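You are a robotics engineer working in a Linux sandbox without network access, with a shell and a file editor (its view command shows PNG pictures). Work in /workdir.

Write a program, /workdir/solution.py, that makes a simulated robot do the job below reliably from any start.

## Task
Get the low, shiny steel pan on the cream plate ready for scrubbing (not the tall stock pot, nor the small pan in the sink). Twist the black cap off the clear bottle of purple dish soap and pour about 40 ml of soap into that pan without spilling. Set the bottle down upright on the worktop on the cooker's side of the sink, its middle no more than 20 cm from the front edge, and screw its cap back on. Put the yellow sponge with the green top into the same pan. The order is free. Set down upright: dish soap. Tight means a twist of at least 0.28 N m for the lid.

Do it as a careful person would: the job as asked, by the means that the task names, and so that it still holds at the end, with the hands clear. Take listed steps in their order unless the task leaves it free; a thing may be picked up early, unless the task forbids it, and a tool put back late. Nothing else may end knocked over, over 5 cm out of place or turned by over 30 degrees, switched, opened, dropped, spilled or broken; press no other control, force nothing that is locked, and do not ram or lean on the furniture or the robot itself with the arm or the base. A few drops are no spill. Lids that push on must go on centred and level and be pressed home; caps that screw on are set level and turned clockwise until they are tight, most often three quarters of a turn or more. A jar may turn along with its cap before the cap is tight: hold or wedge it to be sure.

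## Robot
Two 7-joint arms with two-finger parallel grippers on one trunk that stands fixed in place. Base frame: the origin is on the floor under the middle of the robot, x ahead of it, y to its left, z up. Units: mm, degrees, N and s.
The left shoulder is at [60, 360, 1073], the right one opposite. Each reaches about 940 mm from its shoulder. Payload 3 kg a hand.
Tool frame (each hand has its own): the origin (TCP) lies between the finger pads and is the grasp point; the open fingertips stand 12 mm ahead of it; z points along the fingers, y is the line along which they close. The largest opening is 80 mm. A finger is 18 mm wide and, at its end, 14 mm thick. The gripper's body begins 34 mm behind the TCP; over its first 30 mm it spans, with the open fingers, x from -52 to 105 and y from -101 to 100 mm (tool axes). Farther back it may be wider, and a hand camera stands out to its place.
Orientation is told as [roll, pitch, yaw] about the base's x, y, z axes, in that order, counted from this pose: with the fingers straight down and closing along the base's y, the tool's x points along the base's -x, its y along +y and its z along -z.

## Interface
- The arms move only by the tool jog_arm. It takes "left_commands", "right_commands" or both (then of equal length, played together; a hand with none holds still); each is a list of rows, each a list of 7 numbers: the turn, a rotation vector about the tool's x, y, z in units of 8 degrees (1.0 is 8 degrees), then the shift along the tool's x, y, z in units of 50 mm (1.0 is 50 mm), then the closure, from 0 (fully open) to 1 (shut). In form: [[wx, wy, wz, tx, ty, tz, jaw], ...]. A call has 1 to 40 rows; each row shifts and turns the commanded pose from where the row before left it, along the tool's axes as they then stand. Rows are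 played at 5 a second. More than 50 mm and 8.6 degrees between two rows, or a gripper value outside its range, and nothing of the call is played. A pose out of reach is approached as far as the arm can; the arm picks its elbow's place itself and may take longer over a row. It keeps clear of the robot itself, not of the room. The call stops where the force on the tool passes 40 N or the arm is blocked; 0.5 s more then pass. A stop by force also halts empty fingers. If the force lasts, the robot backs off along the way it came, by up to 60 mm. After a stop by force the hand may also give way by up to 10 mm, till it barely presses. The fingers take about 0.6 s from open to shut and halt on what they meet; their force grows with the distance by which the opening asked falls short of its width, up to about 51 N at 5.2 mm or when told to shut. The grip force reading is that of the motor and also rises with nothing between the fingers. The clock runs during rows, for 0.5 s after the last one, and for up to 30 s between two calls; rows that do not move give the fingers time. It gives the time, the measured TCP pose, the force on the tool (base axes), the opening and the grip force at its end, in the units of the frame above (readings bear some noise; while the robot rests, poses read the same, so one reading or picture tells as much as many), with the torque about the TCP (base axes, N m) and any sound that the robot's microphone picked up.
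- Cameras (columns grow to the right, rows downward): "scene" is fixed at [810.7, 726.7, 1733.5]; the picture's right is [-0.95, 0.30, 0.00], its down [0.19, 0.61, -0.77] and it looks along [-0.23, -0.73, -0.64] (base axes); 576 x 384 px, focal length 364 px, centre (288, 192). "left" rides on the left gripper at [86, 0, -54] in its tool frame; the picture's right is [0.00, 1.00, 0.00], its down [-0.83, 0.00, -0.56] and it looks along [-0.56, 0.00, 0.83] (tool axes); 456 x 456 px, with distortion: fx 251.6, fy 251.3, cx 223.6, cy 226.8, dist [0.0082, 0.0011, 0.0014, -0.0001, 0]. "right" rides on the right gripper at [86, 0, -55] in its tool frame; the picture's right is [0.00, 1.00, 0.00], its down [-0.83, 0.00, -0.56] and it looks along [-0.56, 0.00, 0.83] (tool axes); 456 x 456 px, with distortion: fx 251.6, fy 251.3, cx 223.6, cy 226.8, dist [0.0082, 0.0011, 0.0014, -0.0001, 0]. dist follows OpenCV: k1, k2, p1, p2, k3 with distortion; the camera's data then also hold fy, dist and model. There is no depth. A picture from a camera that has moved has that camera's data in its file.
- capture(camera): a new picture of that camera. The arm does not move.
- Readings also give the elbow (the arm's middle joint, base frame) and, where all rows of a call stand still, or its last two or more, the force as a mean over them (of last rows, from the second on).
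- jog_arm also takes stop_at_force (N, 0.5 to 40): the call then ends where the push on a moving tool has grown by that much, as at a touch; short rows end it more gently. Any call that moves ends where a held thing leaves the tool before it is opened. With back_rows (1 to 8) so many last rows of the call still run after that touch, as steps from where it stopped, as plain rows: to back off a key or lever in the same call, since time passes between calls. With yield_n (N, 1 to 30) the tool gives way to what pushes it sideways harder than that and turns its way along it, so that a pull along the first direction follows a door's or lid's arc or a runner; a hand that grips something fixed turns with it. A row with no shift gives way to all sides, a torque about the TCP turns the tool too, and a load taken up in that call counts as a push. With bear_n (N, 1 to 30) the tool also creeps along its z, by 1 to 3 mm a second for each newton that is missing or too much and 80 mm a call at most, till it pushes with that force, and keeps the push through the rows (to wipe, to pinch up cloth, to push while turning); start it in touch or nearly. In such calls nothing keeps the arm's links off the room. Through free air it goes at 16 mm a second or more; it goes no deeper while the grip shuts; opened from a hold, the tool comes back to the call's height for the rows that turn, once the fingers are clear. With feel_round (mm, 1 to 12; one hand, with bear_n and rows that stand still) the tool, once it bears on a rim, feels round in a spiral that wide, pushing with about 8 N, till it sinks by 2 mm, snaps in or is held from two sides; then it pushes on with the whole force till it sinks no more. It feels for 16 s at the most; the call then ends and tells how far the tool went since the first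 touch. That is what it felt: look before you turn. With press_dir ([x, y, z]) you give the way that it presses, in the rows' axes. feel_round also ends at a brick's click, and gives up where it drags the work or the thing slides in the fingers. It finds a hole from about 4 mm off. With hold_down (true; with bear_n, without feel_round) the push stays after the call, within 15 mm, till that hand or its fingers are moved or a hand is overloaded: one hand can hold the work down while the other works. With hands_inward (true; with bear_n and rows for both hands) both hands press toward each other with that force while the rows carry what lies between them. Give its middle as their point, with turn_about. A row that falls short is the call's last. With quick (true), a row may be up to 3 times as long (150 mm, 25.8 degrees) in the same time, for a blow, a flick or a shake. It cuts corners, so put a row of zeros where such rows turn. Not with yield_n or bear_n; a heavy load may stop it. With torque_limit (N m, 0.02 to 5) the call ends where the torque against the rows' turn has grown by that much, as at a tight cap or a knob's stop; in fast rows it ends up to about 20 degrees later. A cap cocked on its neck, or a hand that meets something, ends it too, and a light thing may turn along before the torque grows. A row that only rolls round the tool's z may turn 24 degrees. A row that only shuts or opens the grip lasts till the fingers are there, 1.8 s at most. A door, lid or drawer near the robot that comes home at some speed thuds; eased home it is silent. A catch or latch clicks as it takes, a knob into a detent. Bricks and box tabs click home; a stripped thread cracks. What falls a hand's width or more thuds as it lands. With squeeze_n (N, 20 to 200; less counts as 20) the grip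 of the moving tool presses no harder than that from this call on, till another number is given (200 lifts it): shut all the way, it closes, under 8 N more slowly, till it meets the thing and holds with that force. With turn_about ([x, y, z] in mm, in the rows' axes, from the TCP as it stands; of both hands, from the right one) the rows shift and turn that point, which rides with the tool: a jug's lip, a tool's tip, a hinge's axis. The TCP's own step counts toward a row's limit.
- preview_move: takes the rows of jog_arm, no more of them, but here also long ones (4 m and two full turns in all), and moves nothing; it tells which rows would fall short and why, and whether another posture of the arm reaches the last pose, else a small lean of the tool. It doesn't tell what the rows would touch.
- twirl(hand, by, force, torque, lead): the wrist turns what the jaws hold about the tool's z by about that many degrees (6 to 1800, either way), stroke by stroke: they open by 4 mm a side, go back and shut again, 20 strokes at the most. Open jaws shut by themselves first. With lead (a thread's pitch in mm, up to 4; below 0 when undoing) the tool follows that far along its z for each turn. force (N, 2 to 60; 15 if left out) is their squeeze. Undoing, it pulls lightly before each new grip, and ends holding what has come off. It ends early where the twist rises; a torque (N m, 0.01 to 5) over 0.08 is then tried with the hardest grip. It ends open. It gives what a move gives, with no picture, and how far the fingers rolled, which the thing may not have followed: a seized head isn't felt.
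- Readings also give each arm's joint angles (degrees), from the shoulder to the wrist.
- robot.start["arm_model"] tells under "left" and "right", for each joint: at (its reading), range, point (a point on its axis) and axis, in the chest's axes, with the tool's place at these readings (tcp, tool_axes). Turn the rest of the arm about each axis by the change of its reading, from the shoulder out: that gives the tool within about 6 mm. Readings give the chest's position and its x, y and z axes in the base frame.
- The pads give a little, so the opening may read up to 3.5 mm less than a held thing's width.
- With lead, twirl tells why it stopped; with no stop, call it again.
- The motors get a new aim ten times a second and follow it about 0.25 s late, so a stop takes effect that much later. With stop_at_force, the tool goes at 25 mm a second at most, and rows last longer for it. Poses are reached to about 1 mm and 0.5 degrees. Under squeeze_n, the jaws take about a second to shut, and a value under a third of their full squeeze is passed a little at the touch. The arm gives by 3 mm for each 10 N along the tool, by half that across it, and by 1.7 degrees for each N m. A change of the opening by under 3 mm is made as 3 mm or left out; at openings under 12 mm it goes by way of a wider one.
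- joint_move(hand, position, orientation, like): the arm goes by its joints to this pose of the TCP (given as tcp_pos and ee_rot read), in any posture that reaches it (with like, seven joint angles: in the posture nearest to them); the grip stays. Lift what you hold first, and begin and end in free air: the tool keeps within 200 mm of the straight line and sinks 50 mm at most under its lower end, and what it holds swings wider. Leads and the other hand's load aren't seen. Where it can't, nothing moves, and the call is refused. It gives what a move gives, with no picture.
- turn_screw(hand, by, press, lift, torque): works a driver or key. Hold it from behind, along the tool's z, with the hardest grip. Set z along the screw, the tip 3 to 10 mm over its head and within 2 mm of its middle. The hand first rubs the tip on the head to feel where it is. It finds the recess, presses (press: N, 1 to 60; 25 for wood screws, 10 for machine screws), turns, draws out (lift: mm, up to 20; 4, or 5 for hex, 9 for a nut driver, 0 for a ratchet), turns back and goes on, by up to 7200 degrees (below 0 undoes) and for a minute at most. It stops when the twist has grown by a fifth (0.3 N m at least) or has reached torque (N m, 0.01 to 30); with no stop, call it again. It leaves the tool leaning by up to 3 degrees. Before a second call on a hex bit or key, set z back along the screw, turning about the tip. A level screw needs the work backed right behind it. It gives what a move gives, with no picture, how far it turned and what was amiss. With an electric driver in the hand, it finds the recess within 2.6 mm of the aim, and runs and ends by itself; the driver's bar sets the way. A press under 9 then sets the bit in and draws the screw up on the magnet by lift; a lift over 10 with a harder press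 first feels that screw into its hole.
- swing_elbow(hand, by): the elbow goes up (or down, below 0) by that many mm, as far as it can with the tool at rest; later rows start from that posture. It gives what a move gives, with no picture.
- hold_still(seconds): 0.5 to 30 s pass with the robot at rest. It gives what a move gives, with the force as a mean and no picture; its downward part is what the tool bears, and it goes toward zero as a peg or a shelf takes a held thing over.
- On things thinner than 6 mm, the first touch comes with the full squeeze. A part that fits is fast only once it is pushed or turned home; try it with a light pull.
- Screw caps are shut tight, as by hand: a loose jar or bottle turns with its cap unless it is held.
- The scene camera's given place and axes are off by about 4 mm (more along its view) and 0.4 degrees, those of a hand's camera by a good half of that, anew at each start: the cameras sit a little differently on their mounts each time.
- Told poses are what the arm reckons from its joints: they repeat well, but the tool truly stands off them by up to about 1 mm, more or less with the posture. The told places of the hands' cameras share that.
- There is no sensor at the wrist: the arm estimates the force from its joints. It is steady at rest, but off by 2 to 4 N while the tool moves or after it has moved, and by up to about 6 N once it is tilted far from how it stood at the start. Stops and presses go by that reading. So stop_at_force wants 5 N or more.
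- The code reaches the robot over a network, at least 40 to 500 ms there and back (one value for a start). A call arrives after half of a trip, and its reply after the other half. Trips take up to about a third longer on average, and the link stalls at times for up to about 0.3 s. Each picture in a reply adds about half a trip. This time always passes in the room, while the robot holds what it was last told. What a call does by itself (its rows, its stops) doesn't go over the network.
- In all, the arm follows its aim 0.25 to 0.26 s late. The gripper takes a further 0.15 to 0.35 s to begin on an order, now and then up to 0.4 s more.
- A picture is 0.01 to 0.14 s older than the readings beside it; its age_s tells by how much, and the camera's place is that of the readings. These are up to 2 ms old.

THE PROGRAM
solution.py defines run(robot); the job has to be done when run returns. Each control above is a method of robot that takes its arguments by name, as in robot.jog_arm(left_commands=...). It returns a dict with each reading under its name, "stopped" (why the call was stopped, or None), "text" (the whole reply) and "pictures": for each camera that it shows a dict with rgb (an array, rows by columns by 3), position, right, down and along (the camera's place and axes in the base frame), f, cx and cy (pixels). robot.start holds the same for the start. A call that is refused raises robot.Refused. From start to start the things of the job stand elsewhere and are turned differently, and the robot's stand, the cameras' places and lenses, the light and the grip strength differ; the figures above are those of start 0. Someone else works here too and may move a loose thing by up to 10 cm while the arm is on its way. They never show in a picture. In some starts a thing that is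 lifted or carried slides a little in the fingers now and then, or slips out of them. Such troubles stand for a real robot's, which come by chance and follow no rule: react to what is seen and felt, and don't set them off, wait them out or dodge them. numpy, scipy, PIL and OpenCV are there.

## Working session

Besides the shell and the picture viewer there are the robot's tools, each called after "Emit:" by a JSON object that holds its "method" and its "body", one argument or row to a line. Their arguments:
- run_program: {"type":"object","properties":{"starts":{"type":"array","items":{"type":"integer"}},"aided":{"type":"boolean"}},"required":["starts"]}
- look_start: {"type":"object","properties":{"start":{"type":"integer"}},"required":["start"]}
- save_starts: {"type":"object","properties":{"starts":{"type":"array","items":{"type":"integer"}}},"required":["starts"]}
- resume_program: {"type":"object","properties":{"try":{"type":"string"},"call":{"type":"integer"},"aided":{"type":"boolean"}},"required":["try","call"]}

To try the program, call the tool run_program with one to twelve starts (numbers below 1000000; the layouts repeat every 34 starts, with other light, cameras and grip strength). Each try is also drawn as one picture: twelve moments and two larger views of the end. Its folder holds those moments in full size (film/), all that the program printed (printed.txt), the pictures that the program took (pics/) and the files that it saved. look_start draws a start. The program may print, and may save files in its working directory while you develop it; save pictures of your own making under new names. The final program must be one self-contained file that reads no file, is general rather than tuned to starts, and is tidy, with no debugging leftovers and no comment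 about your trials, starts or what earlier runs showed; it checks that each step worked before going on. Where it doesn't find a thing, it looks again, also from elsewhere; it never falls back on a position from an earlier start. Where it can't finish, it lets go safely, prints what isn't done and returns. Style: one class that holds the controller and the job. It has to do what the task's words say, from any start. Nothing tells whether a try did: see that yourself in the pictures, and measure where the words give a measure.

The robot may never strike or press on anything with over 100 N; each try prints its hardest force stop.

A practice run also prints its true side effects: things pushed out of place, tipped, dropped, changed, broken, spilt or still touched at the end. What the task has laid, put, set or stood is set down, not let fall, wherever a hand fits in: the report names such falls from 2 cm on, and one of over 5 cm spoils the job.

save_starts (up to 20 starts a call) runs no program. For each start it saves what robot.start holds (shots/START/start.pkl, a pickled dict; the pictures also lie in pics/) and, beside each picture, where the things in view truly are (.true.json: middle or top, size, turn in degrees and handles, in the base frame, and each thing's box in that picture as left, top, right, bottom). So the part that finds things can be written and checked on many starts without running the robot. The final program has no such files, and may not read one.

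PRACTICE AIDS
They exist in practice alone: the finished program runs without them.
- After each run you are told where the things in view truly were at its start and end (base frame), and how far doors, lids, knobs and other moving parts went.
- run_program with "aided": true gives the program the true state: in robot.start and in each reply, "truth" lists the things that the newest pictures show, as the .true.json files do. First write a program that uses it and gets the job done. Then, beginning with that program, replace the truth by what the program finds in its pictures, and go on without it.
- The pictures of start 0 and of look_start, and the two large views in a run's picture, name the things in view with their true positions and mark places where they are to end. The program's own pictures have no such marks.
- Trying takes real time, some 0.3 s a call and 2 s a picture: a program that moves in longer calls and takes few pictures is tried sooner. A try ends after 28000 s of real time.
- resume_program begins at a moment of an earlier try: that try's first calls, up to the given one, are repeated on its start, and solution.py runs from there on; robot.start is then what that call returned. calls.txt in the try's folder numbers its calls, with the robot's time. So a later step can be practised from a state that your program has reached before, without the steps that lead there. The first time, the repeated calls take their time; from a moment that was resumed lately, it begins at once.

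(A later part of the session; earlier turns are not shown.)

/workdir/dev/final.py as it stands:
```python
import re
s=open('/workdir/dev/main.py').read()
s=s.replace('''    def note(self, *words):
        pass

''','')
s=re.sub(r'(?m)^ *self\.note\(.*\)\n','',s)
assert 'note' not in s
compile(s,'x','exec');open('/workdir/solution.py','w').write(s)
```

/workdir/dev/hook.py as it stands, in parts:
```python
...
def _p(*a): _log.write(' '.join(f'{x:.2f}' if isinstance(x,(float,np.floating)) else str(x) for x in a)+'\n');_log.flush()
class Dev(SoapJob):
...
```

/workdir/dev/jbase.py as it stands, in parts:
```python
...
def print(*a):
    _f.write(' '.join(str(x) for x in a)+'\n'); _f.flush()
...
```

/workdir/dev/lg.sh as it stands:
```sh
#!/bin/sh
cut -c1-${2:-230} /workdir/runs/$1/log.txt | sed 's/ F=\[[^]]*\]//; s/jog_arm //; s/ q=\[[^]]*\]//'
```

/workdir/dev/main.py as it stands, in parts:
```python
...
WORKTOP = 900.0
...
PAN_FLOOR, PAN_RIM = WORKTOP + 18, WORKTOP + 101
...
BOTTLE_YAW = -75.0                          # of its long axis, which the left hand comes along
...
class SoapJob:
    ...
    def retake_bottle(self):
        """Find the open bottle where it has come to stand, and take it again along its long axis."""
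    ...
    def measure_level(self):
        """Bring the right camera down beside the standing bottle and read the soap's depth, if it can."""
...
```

View /workdir/dev/c.png

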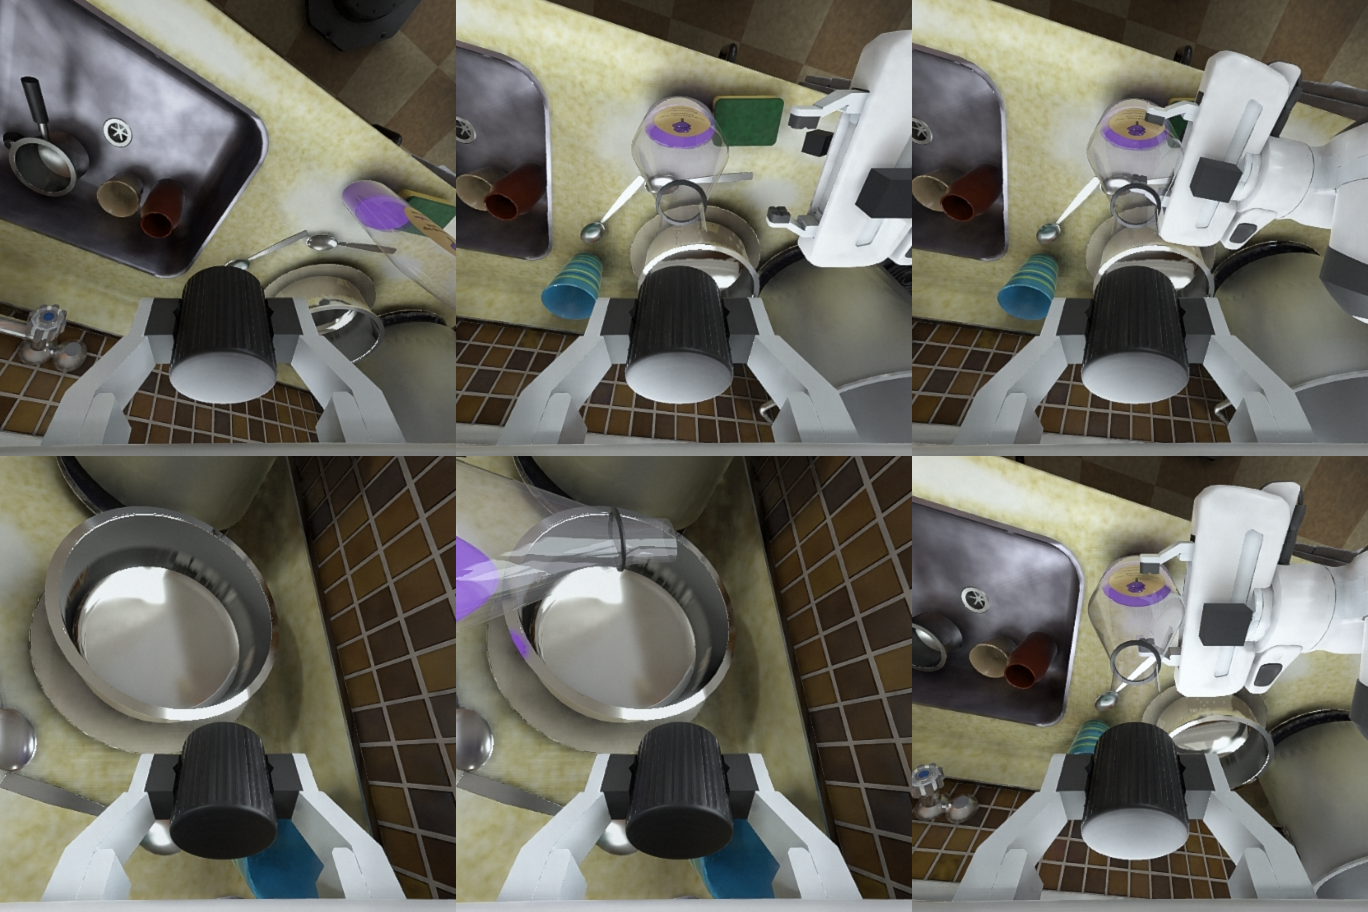

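View /workdir/runs/055_start193304/film.png

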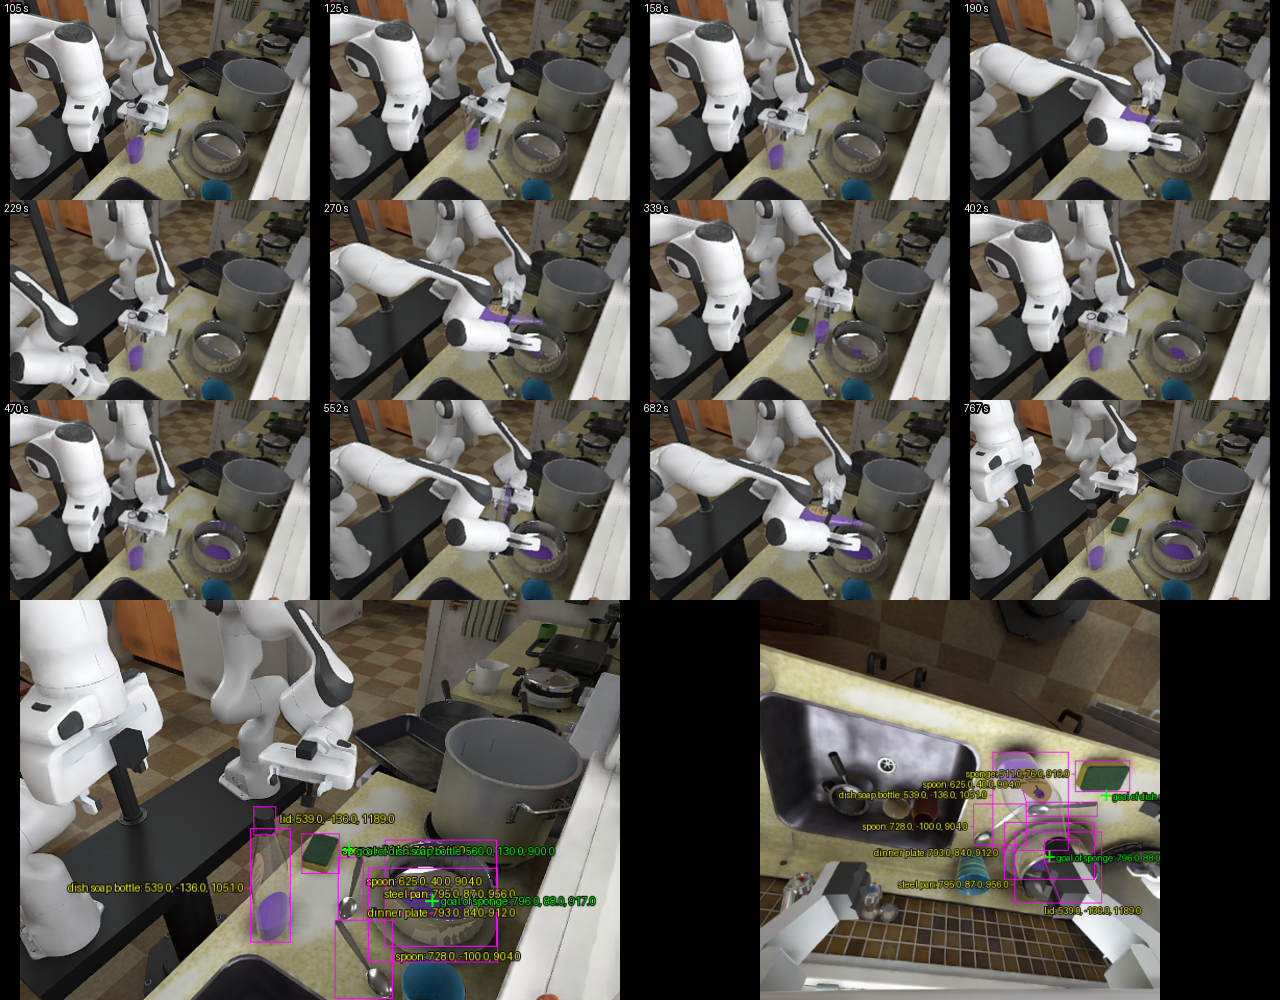

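```bash
cd /workdir && ls runs/053_start193304/film runs/054_start193304/film; python - <<'EOF'
import cv2,numpy as np,glob
rows=[]
for d,k in (('053',range(0,6)),('054',range(0,6)),('055',range(0,6))):
    fs=sorted(glob.glob(f'/workdir/runs/{d}_start193304/film/*.png'))
    t=[]
    for i in k:
        im=cv2.imread(fs[min(i,len(fs)-1)]);h,w=im.shape[:2]
        c=cv2.resize(im[int(h*.4):int(h*.95),int(w*.33):int(w*.62)],(230,290),interpolation=cv2.INTER_CUBIC)
        cv2.putText(c,d+' '+fs[min(i,len(fs)-1)].split('/')[-1],(2,14),0,.45,(0,255,0),1);t.append(c)
    rows.append(np.hstack(t))
cv2.imwrite('/workdir/dev/c.png',np.vstack(rows))
EOF
```

```text
runs/053_start193304/film:
00_0s.png
01_15s.png
02_21s.png
03_36s.png
04_50s.png
05_91s.png
06_98s.png
07_111s.png
08_179s.png
09_249s.png
10_263s.png
11_284s.png

runs/054_start193304/film:
00_0s.png
01_7s.png
02_21s.png
03_28s.png
04_36s.png
05_44s.png
06_57s.png
07_91s.png
08_98s.png
09_105s.png
10_117s.png
11_117s.png
```

View /workdir/dev/c.png

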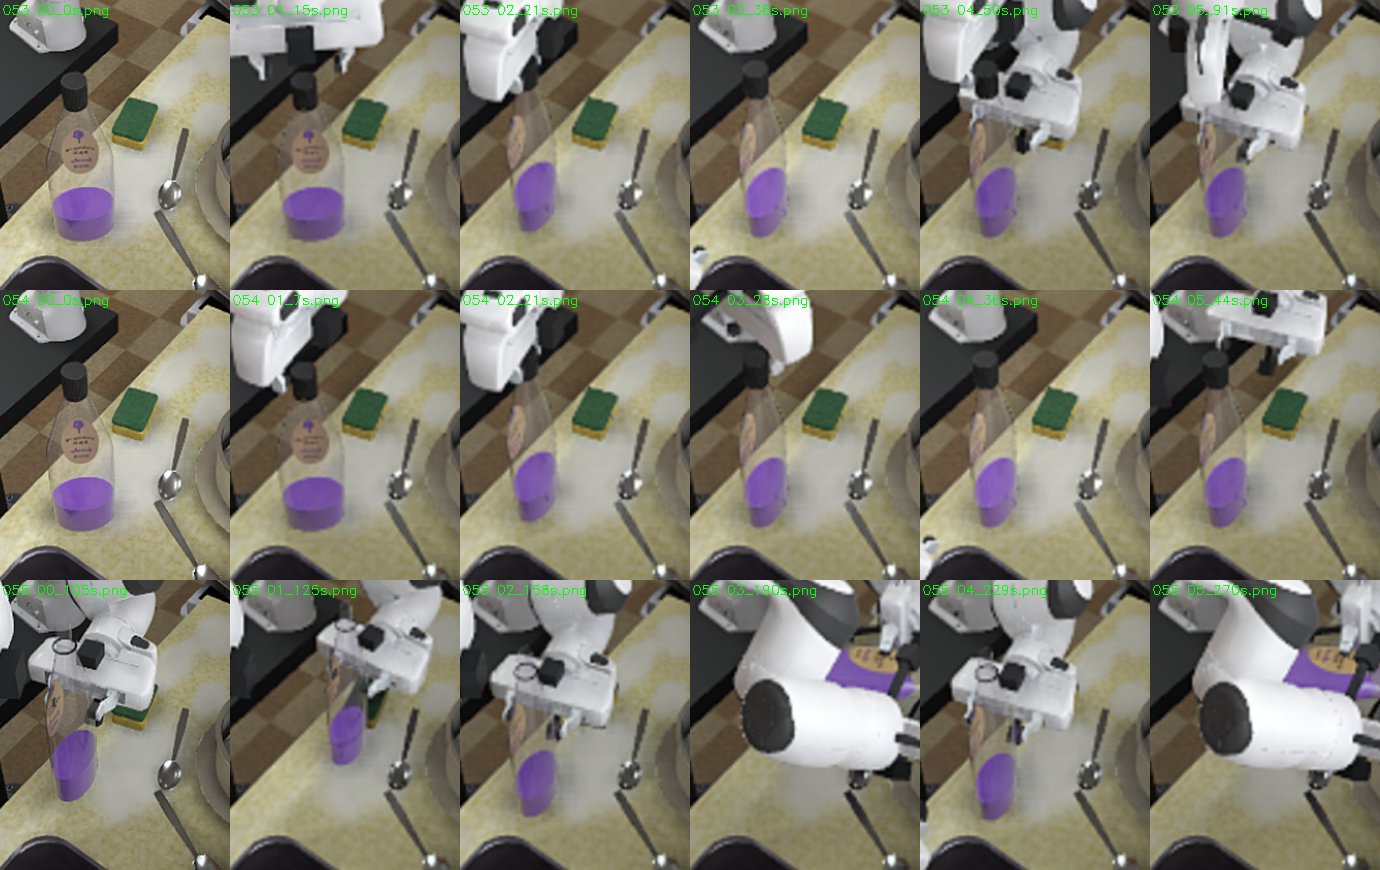

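```bash
cd /workdir && ls runs/054_start193304 runs/054_start193304/pics; cat runs/054_start193304/printed.txt | head; python - <<'EOF'
import cv2,numpy as np,glob
def area(f):
    im=cv2.imread(f).astype(float);b,g,r=cv2.split(im)
    p=(.3*r+.7*b-g)/((r+g+b)/3+60)
    m=p>.15
    n,l,st,c=cv2.connectedComponentsWithStats(np.uint8(m))
    i=1+st[1:,4].argmax()
    return st[i]
for d in ('053','054','055'):
    for f in sorted(glob.glob(f'/workdir/runs/{d}_start193304/film/*.png')):
        print(d,f.split('/')[-1],area(f))
EOF
```

```text
runs/054_start193304:
c001_right_run.pkl
c002_right_run.pkl
c003_right_run.pkl
c004_right_run.pkl
c005_right_run.pkl
calls.txt
film
film.png
log.txt
pics
printed.txt
solution.py

runs/054_start193304/pics:
054_right.json
054_right.png
058_right.json
058_right.png
060_right.json
060_right.png
062_right.json
062_right.png
064_right.json
064_right.png
time_s: 106.6
left_tcp_pos: [534.3, -1.5, 1097.1]
left_ee_rot: [-87.8, -89.9, 13.1]
left_force: [0.3, 0.5, 4.7]
left_wrist_torque: [0.71, 0.16, -0.12]
left_opening: 17.1
left_grip_force: 0.2
left_joint angles: [22.6, 0.3, 2.8, 136.0, 121.7, 63.3, -143.8]
left_elbow: [136.1, 324.1, 1389.1]
right_tcp_pos: [557.3, -296.9, 1238.6]
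053 00_0s.png [ 254  302   48   41 1540]
053 01_15s.png [ 254  302   48   40 1502]
053 02_21s.png [ 254  283   33   52 1261]
053 03_36s.png [ 256  287   32   52 1217]
053 04_50s.png [ 256  287   32   52 1211]
053 05_91s.png [ 256  287   32   52 1204]
053 06_98s.png [ 256  287   32   52 1212]
053 07_111s.png [ 245  301   33   69 1292]
053 08_179s.png [ 236  308   48   41 1526]
053 09_249s.png [ 226  301   49   40 1527]
053 10_263s.png [ 226  301   49   40 1518]
053 11_284s.png [ 226  300   50   41 1536]
054 00_0s.png [ 254  302   48   41 1540]
054 01_7s.png [ 254  302   48   40 1495]
054 02_21s.png [ 254  283   33   52 1261]
054 03_28s.png [ 256  287   32   52 1216]
054 04_36s.png [ 256  287   32   52 1217]
054 05_44s.png [ 256  287   32   52 1207]
054 06_57s.png [ 256  287   32   52 1197]
054 07_91s.png [ 256  287   32   52 1204]
054 08_98s.png [ 256  287   32   52 1212]
054 09_105s.png [ 253  274   33   53 1359]
054 10_117s.png [ 276  265   31   48 1121]
054 11_117s.png [ 276  265   32   48 1151]
055 00_105s.png [ 252  274   34   54 1350]
055 01_125s.png [291 255  28  45 952]
055 02_158s.png [ 256  289   30   50 1119]
055 03_190s.png [320 212  56  34 901]
055 04_229s.png [ 256  292   30   49 1135]
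055 05_270s.png [318 213  57  33 926]
055 06_339s.png [349 240  29  47 977]
055 07_402s.png [ 256  292   29   49 1103]
055 08_470s.png [ 409  289   52   31 1166]
055 09_552s.png [ 406  290   61   30 1094]
055 10_682s.png [ 407  290   59   30 1011]
055 11_767s.png [ 405  285   63   35 1531]
```

```bash
cd /workdir && sh dev/lg.sh 054_start193304 200 | head -40; cat dev/x7.py; head -c 1500 runs/055_start193304/printed.txt; python - <<'EOF'
import cv2,numpy as np,glob
fs=['054_start193304/film/09_105s.png','054_start193304/film/10_117s.png','055_start193304/film/00_105s.png','055_start193304/film/01_125s.png','053_start193304/film/06_98s.png','055_start193304/film/02_158s.png']
t=[cv2.resize(cv2.imread('/workdir/runs/'+f)[235:350,235:335],None,fx=4.4,fy=4.4,interpolation=cv2.INTER_CUBIC) for f in fs]
cv2.imwrite('/workdir/dev/c.png',np.vstack([np.hstack(t[0::2]),np.hstack(t[1::2])]))
EOF
```

```text
[1] run capture right #1
          truth dish soap bottle [532.0, -61.0, 1051.0] -82.00 0
          truth steel pan [795.0, 87.0, 956.0] -90.00 2
          truth sponge [512.0, 72.0, 916.0] None None
          truth lid [557.0, -297.0, 1237.0] 121.00 1
[2] leave_bottle l t=108.2 p=[534.4, -1.1, 1097.1] r=[-72.9, -89.8, -1.9] o=79.8  
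[3] leave_bottle l t=110.7 p=[502.6, 115.0, 1217.2] r=[-63.9, -89.7, -10.9] o=79.8  
[4] run capture right #2
[5] run r t=113.0 p=[531.2, -60.7, 1261.4] r=[0.1, 0.1, 15.3] o=33.1  
[6] run capture right #3
          truth lid [532.0, -61.0, 1259.0] 106.00 1
[7] run r t=114.6 p=[532.5, -61.0, 1260.6] r=[-0.3, -0.3, 44.4] o=33.1  
[8] run capture right #4
          truth lid [532.0, -61.0, 1259.0] 135.00 1
[9] run r t=116.5 p=[532.1, -61.6, 1261.0] r=[0.6, 0.2, 75.2] o=33.1  
[10] run capture right #5
          truth lid [532.0, -62.0, 1259.0] 166.00 1
def run(robot):
    s=Dev(robot)
    s.pan=np.array([892,38,PAN_FLOOR]);s.spot=np.array([627,-183,WORKTOP]);s.sponge=(np.array([595.3,43.5,932]),123.7)
    s.mount_error['right']=np.array([-.17,-.34,-.83]);s.calibrated=True;s.full_level=54.74;s.shut_cap_height=1189.37;s.grip_opening=59.5
    s.jaw={'left':1.,'right':1.}
    s.bottle=(np.array([627.3,-181.5,900]),BOTTLE_YAW)
    real=s.take_cap_off
    s.take_cap_off=lambda loose:s.bottle[0]
    s.unscrew()
    s.take_cap_off=real
    try:
        s.attempt(s.dose,'dose');s.attempt(s.screw_on,'screw');s.attempt(s.let_go,'let go')
    except Exception as e:
        _p(_tb.format_exc());print('FAILED',repr(e)[:300])
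Poured 40 ml.
```

View /workdir/dev/c.png

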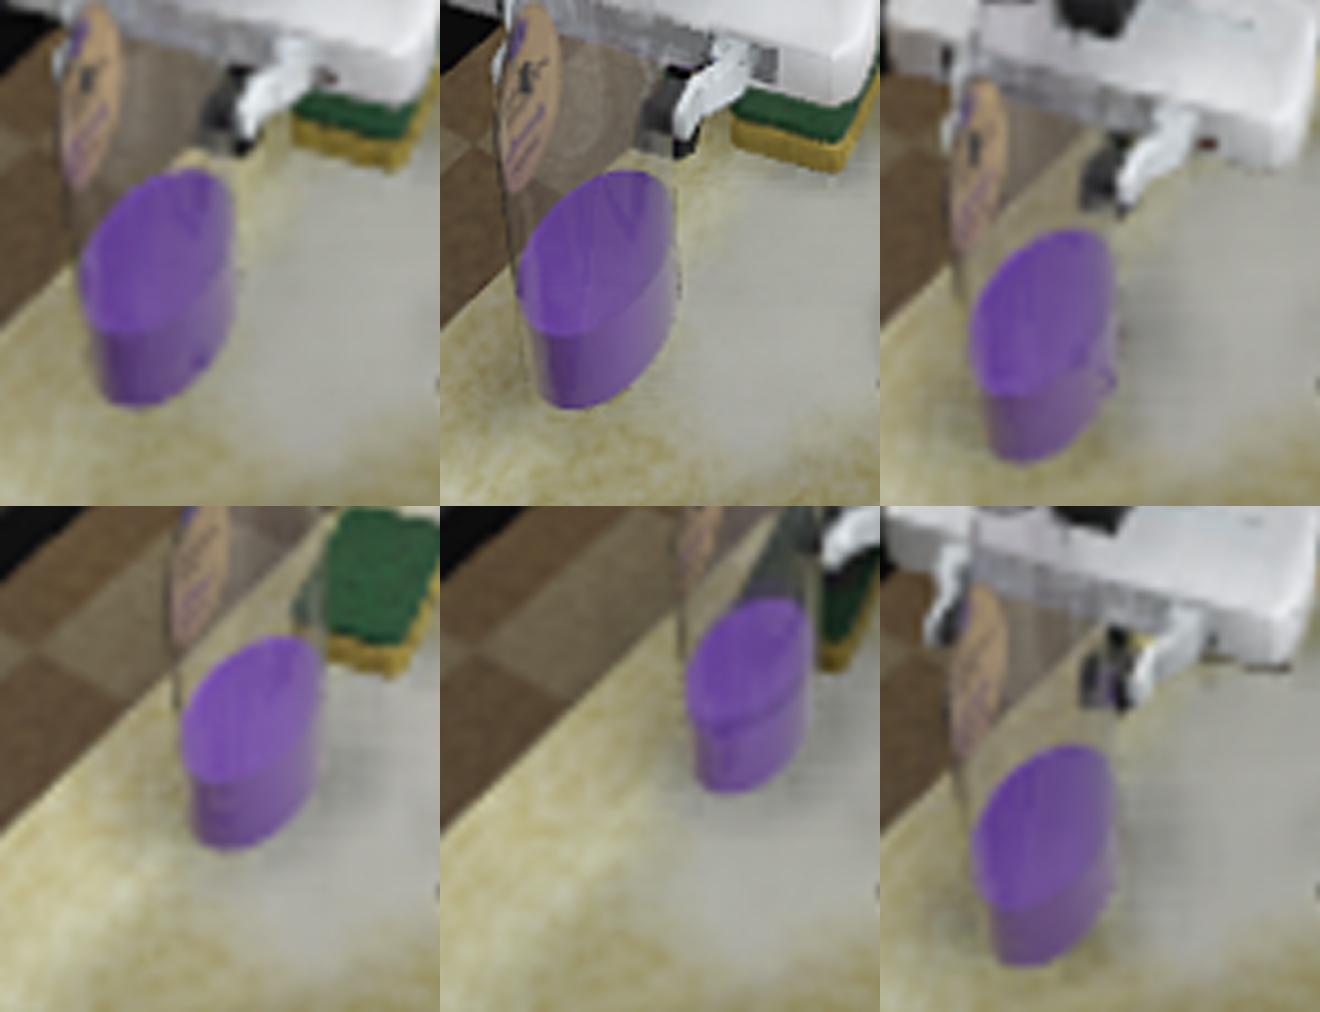

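```bash
cd /workdir && cat > dev/x9.py <<'EOF'
def run(robot):
    s=Dev(robot)
    s.jaw={'left':1.,'right':1.}
    s.pan=np.array([795,87,PAN_FLOOR]);s.spot=np.array([538,-137,WORKTOP]);s.sponge=(np.array([512,72,932.]),90);s.bottle=(s.spot,BOTTLE_YAW)
    s.calibrated=True;s.full_level=55.7;s.shut_cap_height=1189.5;s.grip_opening=59.2;s.collar_bias=np.array([-2.7,-.4,0])
    try:
        _p(robot.start['text'][:1800])
        robot.capture(camera='scene')
        s.retake_bottle()
        s.measure_level()
        robot.capture(camera='scene')
    except Exception as e:
        _p(_tb.format_exc());print('FAILED',repr(e)[:300])
EOF
sh dev/mk.sh dev/x9.py; cat dev/mk.sh; cat dev/hook.py | head -70
```

```text
#!/bin/sh
cd /workdir/dev; cat main.py hook.py $1 > ../solution.py; python -c "import ast;ast.parse(open('../solution.py').read())"


# ---- dev only
import re as _re, traceback as _tb
np.set_printoptions(precision=2,suppress=True,linewidth=200)
_log=open('log.txt','w')
def _p(*a): _log.write(' '.join(f'{x:.2f}' if isinstance(x,(float,np.floating)) else str(x) for x in a)+'\n');_log.flush()
class Dev(SoapJob):
    n=0;k=0;truth={};prev={}
    def note(s,*a): _p('      ',*a)
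    def call(s,c,**k):
        import sys
        f=sys._getframe(1)
        while f.f_code.co_name in('play','move','reach','shift','grip','look','change_posture','twirl'): f=f.f_back
        r=SoapJob.call(s,c,**k);s.n+=1
        for t in r.get('truth') or []: s.truth[t['name']]=t
        h=k.get('hand') or k.get('camera') or ('right' if 'right_commands' in k else 'left');st=s.state
        heard=_re.findall(r'heard: (.*)',r['text'])
        if c=='capture':
            s.k+=1;_p(f'[{s.n}] {f.f_code.co_name} capture {h} #{s.k}')
            import pickle;pickle.dump(dict(pic=dict(r['pictures'][h]),truth=dict(s.truth),last={a:b for a,b in st.items() if a not in('pictures','truth','text')},mount=s.mount_error[h],pan=s.pan,bottle=s.bottle),open(f'c{s.k:03d}_{h}_{f.f_code.co_name}.pkl','wb'))
        elif c!='hold_still': _p(f"[{s.n}] {f.f_code.co_name} {c} {h[0]} t={st['time_s']} p={st[h+'_tcp_pos']} r={st[h+'_ee_rot']} F={st[h+'_force']} o={st[h+'_opening']} q={np.round(st[h+'_joint angles']).astype(int)}",'!! '+str(r['stopped'])[:200] if r['stopped'] else '','HEARD '+str(heard) if heard else '')
        if c=='twirl': _p('      ',_re.findall(r'(fingers rolled.*|strokes.*)',r['text']))
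        if c=='capture' or r['stopped']:
            for n,t in s.truth.items():
                if n not in('dish soap bottle','lid','sponge','steel pan'): continue
                v=(t.get('centre'),t.get('yaw'),t.get('tilt'))
                if v!=s.prev.get(n): s.prev[n]=v;_p('          truth',n,*v)
        return r
def run(robot):
    job=Dev(robot)
    try: job.work()
    except Exception as e:
        _p(_tb.format_exc());print('FAILED',repr(e)[:300])
    print('t',job.state['time_s'],'calls',job.n,'pics',job.k)cat: dev/x9.py: No such file or directory
```

Emit:
{"method": "resume_program", "body": {
  "try": "053_start193304",
  "call": 41
}}

```text
start 193304: the program ran to its end; ended at 107 s after 0 calls; force stops 0; side effects: dish soap/cap is still touched; picture: runs/056_start193304/film.png
truly, at the start (base frame, mm): dish soap bottle middle [561.0, -146.0, 1051.0], turned -140.0 degrees; steel pan middle [795.0, 87.0, 956.0], turned -90.0 degrees; sink bench top [560.0, 130.0, 900.0], turned -90.0 degrees; sponge middle [512.0, 72.0, 916.0]; lid middle [561.0, -146.0, 1189.0], turned -140.0 degrees
truly, at the end (base frame, mm): dish soap bottle middle [532.0, -61.0, 1051.0], turned -82.0 degrees; steel pan middle [795.0, 87.0, 956.0], turned -90.0 degrees; sink bench top [560.0, 130.0, 900.0], turned -90.0 degrees; sponge middle [512.0, 72.0, 916.0]; lid middle [557.0, -297.0, 1237.0], turned 121.0 degrees; spoon middle [625.0, 40.0, 904.0], turned -70.0 degrees; spoon middle [728.0, -100.0, 904.0], turned -28.0 degrees; dinner plate middle [793.0, 84.0, 912.0], turned -90.0 degrees; tap spout middle [885.0, -508.0, 1141.0], turned to 22.0 degrees (shut -70.0, open 70.0); mug middle [891.0, -141.0, 953.0], turned -18.0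 degrees; cold tap middle [913.0, -400.0, 1052.0], turned to 0.0 degrees (shut 0.0, open 90.0)
truly, parts that move: tap spout turns from -70 (shut) to 70 (open) degrees: 22 at the start, 22 to 22 on the way, 22 at the end; cold tap turns from 0 (shut) to 90 (open) degrees: 0 at the start, 0 to 0 on the way, 0 at the end
FAILED KeyError('left')
t 106.6 calls 0 pics 0
```

```bash
cd /workdir && sh dev/mk.sh x9.py && tail -15 solution.py
```

```text
        _p(_tb.format_exc());print('FAILED',repr(e)[:300])
    print('t',job.state['time_s'],'calls',job.n,'pics',job.k)
def run(robot):
    s=Dev(robot)
    s.jaw={'left':1.,'right':1.}
    s.pan=np.array([795,87,PAN_FLOOR]);s.spot=np.array([538,-137,WORKTOP]);s.sponge=(np.array([512,72,932.]),90);s.bottle=(s.spot,BOTTLE_YAW)
    s.calibrated=True;s.full_level=55.7;s.shut_cap_height=1189.5;s.grip_opening=59.2;s.collar_bias=np.array([-2.7,-.4,0])
    try:
        _p(robot.start['text'][:1800])
        robot.capture(camera='scene')
        s.retake_bottle()
        s.measure_level()
        robot.capture(camera='scene')
    except Exception as e:
        _p(_tb.format_exc());print('FAILED',repr(e)[:300])
```

Emit:
{"method": "resume_program", "body": {
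  "try": "053_start193304",
  "call": 41
}}

```text
start 193304: the program ran to its end; ended at 129 s after 14 calls; force stops 0; side effects: dish soap is still touched; dish soap/cap is still touched; picture: runs/057_start193304/film.png
truly, at the start (base frame, mm): dish soap bottle middle [561.0, -146.0, 1051.0], turned -140.0 degrees; steel pan middle [795.0, 87.0, 956.0], turned -90.0 degrees; sink bench top [560.0, 130.0, 900.0], turned -90.0 degrees; sponge middle [512.0, 72.0, 916.0]; lid middle [561.0, -146.0, 1189.0], turned -140.0 degrees
truly, at the end (base frame, mm): dish soap bottle middle [532.0, -60.0, 1052.0], turned -82.0 degrees; steel pan middle [795.0, 87.0, 956.0], turned -90.0 degrees; sponge middle [512.0, 72.0, 916.0]; lid middle [558.0, -298.0, 1237.0], turned 121.0 degrees; spoon middle [625.0, 40.0, 904.0], turned -70.0 degrees; spoon middle [728.0, -100.0, 904.0], turned -28.0 degrees; dinner plate middle [793.0, 84.0, 912.0], turned -90.0 degrees; mug middle [891.0, -141.0, 953.0], turned -18.0 degrees; tap spout middle [885.0, -508.0, 1141.0], turned to 22.0 degrees (shut -70.0, open 70.0); cold tap middle [913.0, -400.0, 1052.0], turned to 0.0 degrees (shut 0.0, open 90.0); brown jar middle [785.0, -310.0, 815.0], turned -90.0 degrees
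truly, parts that move: tap spout turns from -70 (shut) to 70 (open) degrees: 22 at the start, 22 to 22 on the way, 22 at the end; cold tap turns from 0 (shut) to 90 (open) degrees: 0 at the start, 0 to 0 on the way, 0 at the end
```

```bash
cd /workdir && sh dev/lg.sh 057_start193304 200 | head -70; diff <(sed -n 1,44p runs/055_start193304/calls.txt) <(sed -n 1,44p runs/057_start193304/calls.txt); sed -n 39,44p runs/057_start193304/calls.txt; head -3 runs/055_start193304/log.txt
```

```text
time_s: 106.6
left_tcp_pos: [534.3, -1.5, 1097.1]
left_ee_rot: [-87.8, -89.9, 13.1]
left_force: [0.3, 0.5, 4.7]
left_wrist_torque: [0.71, 0.16, -0.12]
left_opening: 17.1
left_grip_force: 0.2
left_joint angles: [22.6, 0.3, 2.8, 136.0, 121.7, 63.3, -143.8]
left_elbow: [136.1, 324.1, 1389.1]
right_tcp_pos: [557.3, -296.9, 1238.6]
right_ee_rot: [0.3, 0.0, 30.2]
right_force: [-0.4, 0.8, -1.2]
right_wrist_torque: [-0.07, -0.08, 0.31]
right_opening: 33.1
right_grip_force: 49.4
right_joint angles: [8.0, -10.5, -0.8, 105.7, 0.1, 84.9, -23.0]
right_elbow: [84.1, -358.0, 1398.9]
left joints allow a turn about the tool's z of: [60.0, -260.0]
chest position: [-0.0, -0.1, 1073.1]
chest axes: [[1.0, 0.0, 0.0], [0.0, 1.0, 0.0001], [0.0, -0.0001, 1.0]]
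stopped in row 7 (left hand): the held thing left the tool; the commanded pose is now the measured one
[1] retake_bottle l t=108.2 p=[534.4, -1.1, 1097.1] r=[-72.9, -89.8, -1.9] o=79.8  
[2] retake_bottle l t=109.8 p=[515.5, 66.7, 1097.1] r=[-74.3, -89.8, -0.5] o=79.8  
[3] retake_bottle r t=110.7 p=[558.6, -297.2, 1238.3] r=[0.3, 0.0, 30.2] o=33.1  
[4] retake_bottle capture right #1
       soap [533.62 -62.3   90.12  50.1 ] 0.76
[5] sight_neck r t=113.5 p=[533.3, -61.7, 1261.0] r=[-0.5, -0.1, 15.2] o=33.1  
[6] sight_neck capture right #2
       collar [529.29 -61.73] 0.64
[7] retake_bottle l t=115.4 p=[532.3, 29.7, 1058.0] r=[-171.8, -90.0, 81.6] o=79.8  
[8] clasp l t=119.0 p=[531.9, -45.6, 1048.6] r=[-165.1, -90.0, 75.6] o=79.8  
[9] clasp l t=120.8 p=[532.0, -45.6, 1048.6] r=[-146.2, -90.0, 56.8] o=60.0  
[10] measure_level r t=125.5 p=[507.2, -210.7, 1017.3] r=[0.0, -45.1, 75.1] o=33.1  
[11] measure_level capture right #3
       level [ 0.57 -1.96 55.55] 0.49
[12] measure_level r t=129.2 p=[557.9, -297.8, 1239.2] r=[0.2, 0.1, 29.9] o=33.1  
42,44c42,44
< 42 107.8 s jog_arm
< 43 109.3 s jog_arm
< 44 110.2 s jog_arm
---
> 42 106.7 s capture
> 43 108.2 s jog_arm
> 44 109.8 s jog_arm
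39 103.2 s jog_arm
40 104.7 s jog_arm
41 106.6 s jog_arm
42 106.7 s capture
43 108.2 s jog_arm
44 109.8 s jog_arm
[1] retake_bottle jog_arm l t=107.8 p=[534.3, 13.9, 1097.4] r=[18.5, -90.0, -93.4] F=[-0.3, -1.4, 4.8] o=79.4 q=[  22   -1    2  137  120   64 -143]  
[2] retake_bottle jog_arm l t=109.3 p=[516.0, 81.5, 1097.4] r=[0.7, -90.0, -75.5] F=[1.1, -0.4, 4.9] o=79.4 q=[  17   -7   -2  145  113   70 -142]  
[3] retake_bottle jog_arm r t=110.2 p=[557.3, -296.8, 1238.6] r=[0.3, 0.0, 30.2] F=[0.5, 0.0, -0.9] o=33.1 q=[  8 -10  -1 106   0  85 -23]  
```

```bash
cd /workdir && sh dev/mk.sh && tail -7 solution.py
```

```text
        return r
def run(robot):
    job=Dev(robot)
    try: job.work()
    except Exception as e:
        _p(_tb.format_exc());print('FAILED',repr(e)[:300])
    print('t',job.state['time_s'],'calls',job.n,'pics',job.k)
```

Emit:
{"method": "run_program", "body": {
  "starts": [193304]
}}

```text
start 193304: the program ran to its end; ended at 454 s after 207 calls; force stops 0; side effects: none; picture: runs/058_start193304/film.png
truly, at the start (base frame, mm): dish soap bottle middle [561.0, -146.0, 1051.0], turned -140.0 degrees; steel pan middle [795.0, 87.0, 956.0], turned -90.0 degrees; sink bench top [560.0, 130.0, 900.0], turned -90.0 degrees; sponge middle [512.0, 72.0, 916.0]; lid middle [561.0, -146.0, 1189.0], turned -140.0 degrees
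truly, at the end (base frame, mm): dish soap bottle middle [537.0, -136.0, 1051.0], turned -75.0 degrees; steel pan middle [795.0, 87.0, 956.0], turned -90.0 degrees; sink bench top [560.0, 130.0, 900.0], turned -90.0 degrees; sponge middle [781.0, 92.0, 931.0]; lid middle [537.0, -136.0, 1189.0], turned -164.0 degrees; spoon middle [625.0, 40.0, 904.0], turned -70.0 degrees; stock pot middle [810.0, 378.0, 1047.0], turned -46.0 degrees; dinner plate middle [793.0, 84.0, 912.0], turned -90.0 degrees; dinner plate middle [795.0, 352.0, 919.0], turned -90.0 degrees; dinner plate middle [795.0, 352.0, 912.0], turned -90.0 degrees
truly, parts that move: cold tap turns from 0 (shut) to 90 (open) degrees: 0 at the start, 0 to 0 on the way, 0 at the end
Poured 39 ml.
t 454.2 calls 207 pics 48
```

```bash
cd /workdir; sh dev/lg.sh 058_start193304 190 | grep -v "^ *pan " | sed -n '45,330p' | grep -E "!!|retake|PUDDLE|GONE|level \[|dip [0-9]|HEARD|held cap|clasp|soap|collar" | cut -c1-170 | head -120
```

```text
[33] take_cap_off twirl r t=88.6 p=[537.5, -137.6, 1199.7] r=[0.3, 0.0, -144.2] o=33.1 !! it has come off its thread and is still he
       collar [ 533.84 -137.62] 0.72
       held cap [ 1.27  0.95 -0.71  1.14] 0.68 False
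       collar [ 533.69 -137.78] 0.73
       held cap [ 2.18  0.99 -1.03  1.36] 0.71 0.66
       dip 1.00 0.00 0.00
       dip 1.50 0.00 0.00
       dip 2.00 0.00 0.00
       dip 2.50 1.04 1.04
       dip 3.00 2.39 2.39
       dip 3.30 4.86 4.86
       dip 3.60 10.71 4.90
[69] pour l t=157.7 p=[533.3, -121.0, 1052.0] r=[-172.6, -89.6, 97.6] o=55.5 !! stopped in row 17 (left hand): the force on 
       collar [ 534.91 -138.19] 0.72
       level [-0.23 -2.07 53.37] 0.57
[76] clasp l t=170.1 p=[533.9, -122.1, 1047.4] r=[125.3, -89.5, 159.7] o=72.6  
[77] clasp l t=171.8 p=[534.0, -122.0, 1047.4] r=[130.8, -89.6, 154.2] o=59.3  
       PUDDLE 10.71
       GONE 10.78
       collar [ 535.1 -138. ] 0.73
       held cap [ 1.89  1.59 -1.85  1.41] 0.70 0.31
       dip 3.60 10.75 4.41
[92] pour l t=208.7 p=[532.1, -121.5, 1052.9] r=[170.8, -89.6, 114.1] o=54.7 !! stopped in row 16 (left hand): the force on 
       collar [ 532.95 -135.96] 0.71
       level [-0.41 -2.31 53.61] 0.56
[99] clasp l t=221.3 p=[532.4, -119.9, 1048.1] r=[-65.5, -90.0, -9.6] o=71.4  
[100] clasp l t=223.1 p=[532.8, -120.3, 1047.6] r=[-44.0, -90.0, -31.1] o=59.3  
       PUDDLE 10.75
       GONE 9.66
       collar [ 533.87 -136.04] 0.73
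       held cap [ 1.31  1.68 -1.69  1.4 ] 0.71 0.20
[106] pour l t=235.1 p=[533.8, -122.0, 1049.4] r=[176.0, -89.6, 109.0] o=57.4 !! stopped in row 17 (left hand): the force on 
       collar [ 534.33 -138.14] 0.73
       level [ 0.31 -2.23 53.46] 0.57
[113] clasp l t=247.7 p=[533.8, -122.5, 1047.7] r=[-73.0, -90.0, -1.9] o=72.2  
[114] clasp l t=249.6 p=[533.8, -122.4, 1047.9] r=[-130.2, -90.0, 55.3] o=59.3  
       PUDDLE 10.10
       GONE 10.36
       collar [ 534.87 -137.81] 0.72
       held cap [ 1.56  1.12 -1.1   1.25] 0.71 0.67
       dip 3.60 10.25 4.43
[129] pour l t=286.6 p=[532.5, -121.5, 1051.5] r=[-178.2, -89.4, 103.3] o=55.9 !! stopped in row 17 (left hand): the force on
       collar [ 533.99 -137.46] 0.72
       level [-0.54 -2.   53.4 ] 0.56
[136] clasp l t=299.2 p=[534.0, -121.2, 1047.6] r=[-139.2, -89.8, 64.3] o=71.8  
[137] clasp l t=300.9 p=[533.9, -121.2, 1047.8] r=[113.0, -89.8, 172.1] o=58.9  
       PUDDLE 10.25
       GONE 10.60
       collar [ 535.37 -137.29] 0.73
       held cap [ 1.22  0.86 -0.98  1.4 ] 0.72 0.66
       dip 3.60 10.46 4.48
       dip 3.90 16.32 7.00
       dip 4.20 22.17 17.22
       dip 4.50 28.02 21.92
       dip 4.80 33.88 21.92
       dip 5.10 39.73 27.55
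[167] pour l t=358.5 p=[533.9, -119.9, 1049.6] r=[-131.4, -89.9, 56.4] o=57.4 !! stopped in row 17 (left hand): the force on
       collar [ 533.84 -136.51] 0.70
       level [-0.08 -2.13 47.14] 0.54
[174] clasp l t=370.8 p=[532.9, -119.6, 1048.0] r=[-125.1, -89.9, 50.2] o=72.6  
[175] clasp l t=372.8 p=[532.8, -119.6, 1048.1] r=[104.8, -89.9, -179.8] o=58.5  
       PUDDLE 39.73
       GONE 38.98
       collar [ 534.21 -136.22] 0.74
       held cap [ 1.02  1.87 -1.19  1.54] 0.71 0.38
[179] seat_cap r t=380.5 p=[537.5, -135.6, 1193.5] r=[0.1, 0.0, 14.9] o=33.1 !! stopped in row 15 (right hand): the force on the 
[182] screw_on twirl r t=411.2 p=[537.5, -135.7, 1192.2] r=[-0.3, -0.1, -14.1] o=50.9 !! the twist at the wrist rose to the torque asked f
```

View /workdir/runs/058_start193304/film.png

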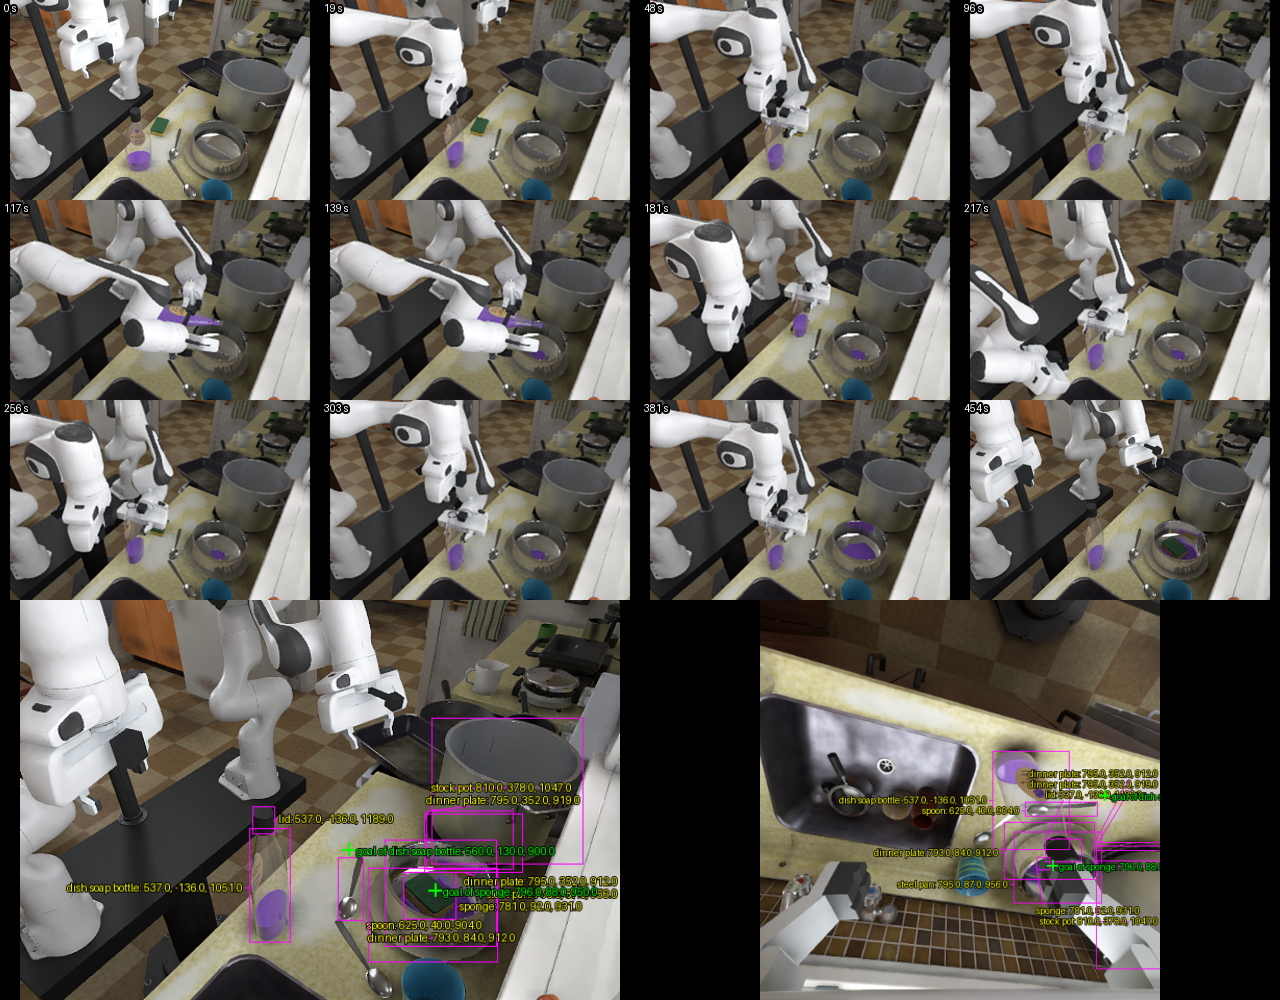

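```bash
cd /workdir && cp dev/main.py dev/main_v4.py && python dev/final.py && cp solution.py dev/final_v4.py && awk 'length>120' solution.py; wc -l solution.py; grep -n "note" solution.py; diff dev/final_v3.py solution.py; python -m pyflakes solution.py 2>&1 | head
```

```text
889 solution.py
151d150
<         self.side_axes = np.column_stack([-UP, np.cross(heading(BOTTLE_YAW), -UP), heading(BOTTLE_YAW)])
504c503,504
<     def side_pose(self, foot, back=0.0, up=0.0):
---
>     @staticmethod
>     def side_pose(foot, back=0.0, up=0.0, yaw=BOTTLE_YAW):
506c506,507
<         return foot + (GRIP_HEIGHT + up) * UP - (GRIP_SETBACK + back) * heading(BOTTLE_YAW), self.side_axes
---
>         axes = np.column_stack([-UP, heading(yaw + 90), heading(yaw)])
>         return foot + (GRIP_HEIGHT + up) * UP - (GRIP_SETBACK + back) * heading(yaw), axes
508c509
<     def clasp(self):
---
>     def clasp(self, yaw=BOTTLE_YAW):
510c511
<         blocked = self.move("left", self.side_pose(self.bottle[0]), step=8, stop_at_force=8)
---
>         blocked = self.move("left", self.side_pose(self.bottle[0], yaw=yaw), step=8, stop_at_force=8)
531a533,546
>     def retake_bottle(self):
>         """Find the open bottle where it has come to stand, and take it again along its long axis."""
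>         for _ in range(3):
>             self.grip("left", 0)
>             self.shift("left", -70 * self.pose("left")[1][:, 2], step=20)
>             self.reach("right", self.right_aside())
>             self.bottle = self.search("bottle", self.find_soap, [self.look("right")], "right")
>             yaw = BOTTLE_YAW + np.clip(wrap(self.bottle[1] - BOTTLE_YAW, 180), -25, 40)
>             self.sight_neck()
>             self.reach("left", self.side_pose(self.bottle[0], 75, 10, yaw), step=20)
>             if self.clasp(yaw):
>                 return
>         raise RuntimeError("the left hand could not take the bottle again")
> 
535,536c550,551
<         back = place - 90 * heading(BOTTLE_YAW) + 10 * UP
<         self.reach("left", (back, axes), (back - 30 * heading(BOTTLE_YAW) + 110 * UP, axes), step=25)
---
>         back = place - 90 * axes[:, 2] + 10 * UP
>         self.reach("left", (back, axes), (back - 30 * axes[:, 2] + 110 * UP, axes), step=25)
649c664
<             self.reach("left", (self.spot + [-60, 480, 330], self.side_axes))
---
>             self.reach("left", (self.spot + [-60, 480, 330], self.pose("left")[1]))
685a701,703
>     def has_bottle(self):
>         return self.opening("left") > 0.75 * BOTTLE_WIDTH
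> 
694a713,714
>             if self.bottle_slid():
>                 return
725a746,748
>         except RuntimeError:
>             if self.has_bottle():
>                 raise
733,734c756,759
<             self.move("left", self.side_pose(self.spot, up=44), step=20)
<             self.move("left", self.side_pose(self.spot, up=-6), step=3, stop_at_force=10)
---
>             if self.has_bottle():
>                 self.move("left", self.side_pose(self.spot, up=44), step=20)
>             if self.has_bottle():
>                 self.move("left", self.side_pose(self.spot, up=-6), step=3, stop_at_force=10)
739c764
<         for _ in range(10):
---
>         for _ in range(14):
742a768,770
>             if not self.has_bottle():
>                 self.retake_bottle()
>                 continue
747c775
<                 raise RuntimeError("the left hand could not take the bottle again")
---
>                 self.retake_bottle()
python3.13: No module named pyflakes
```

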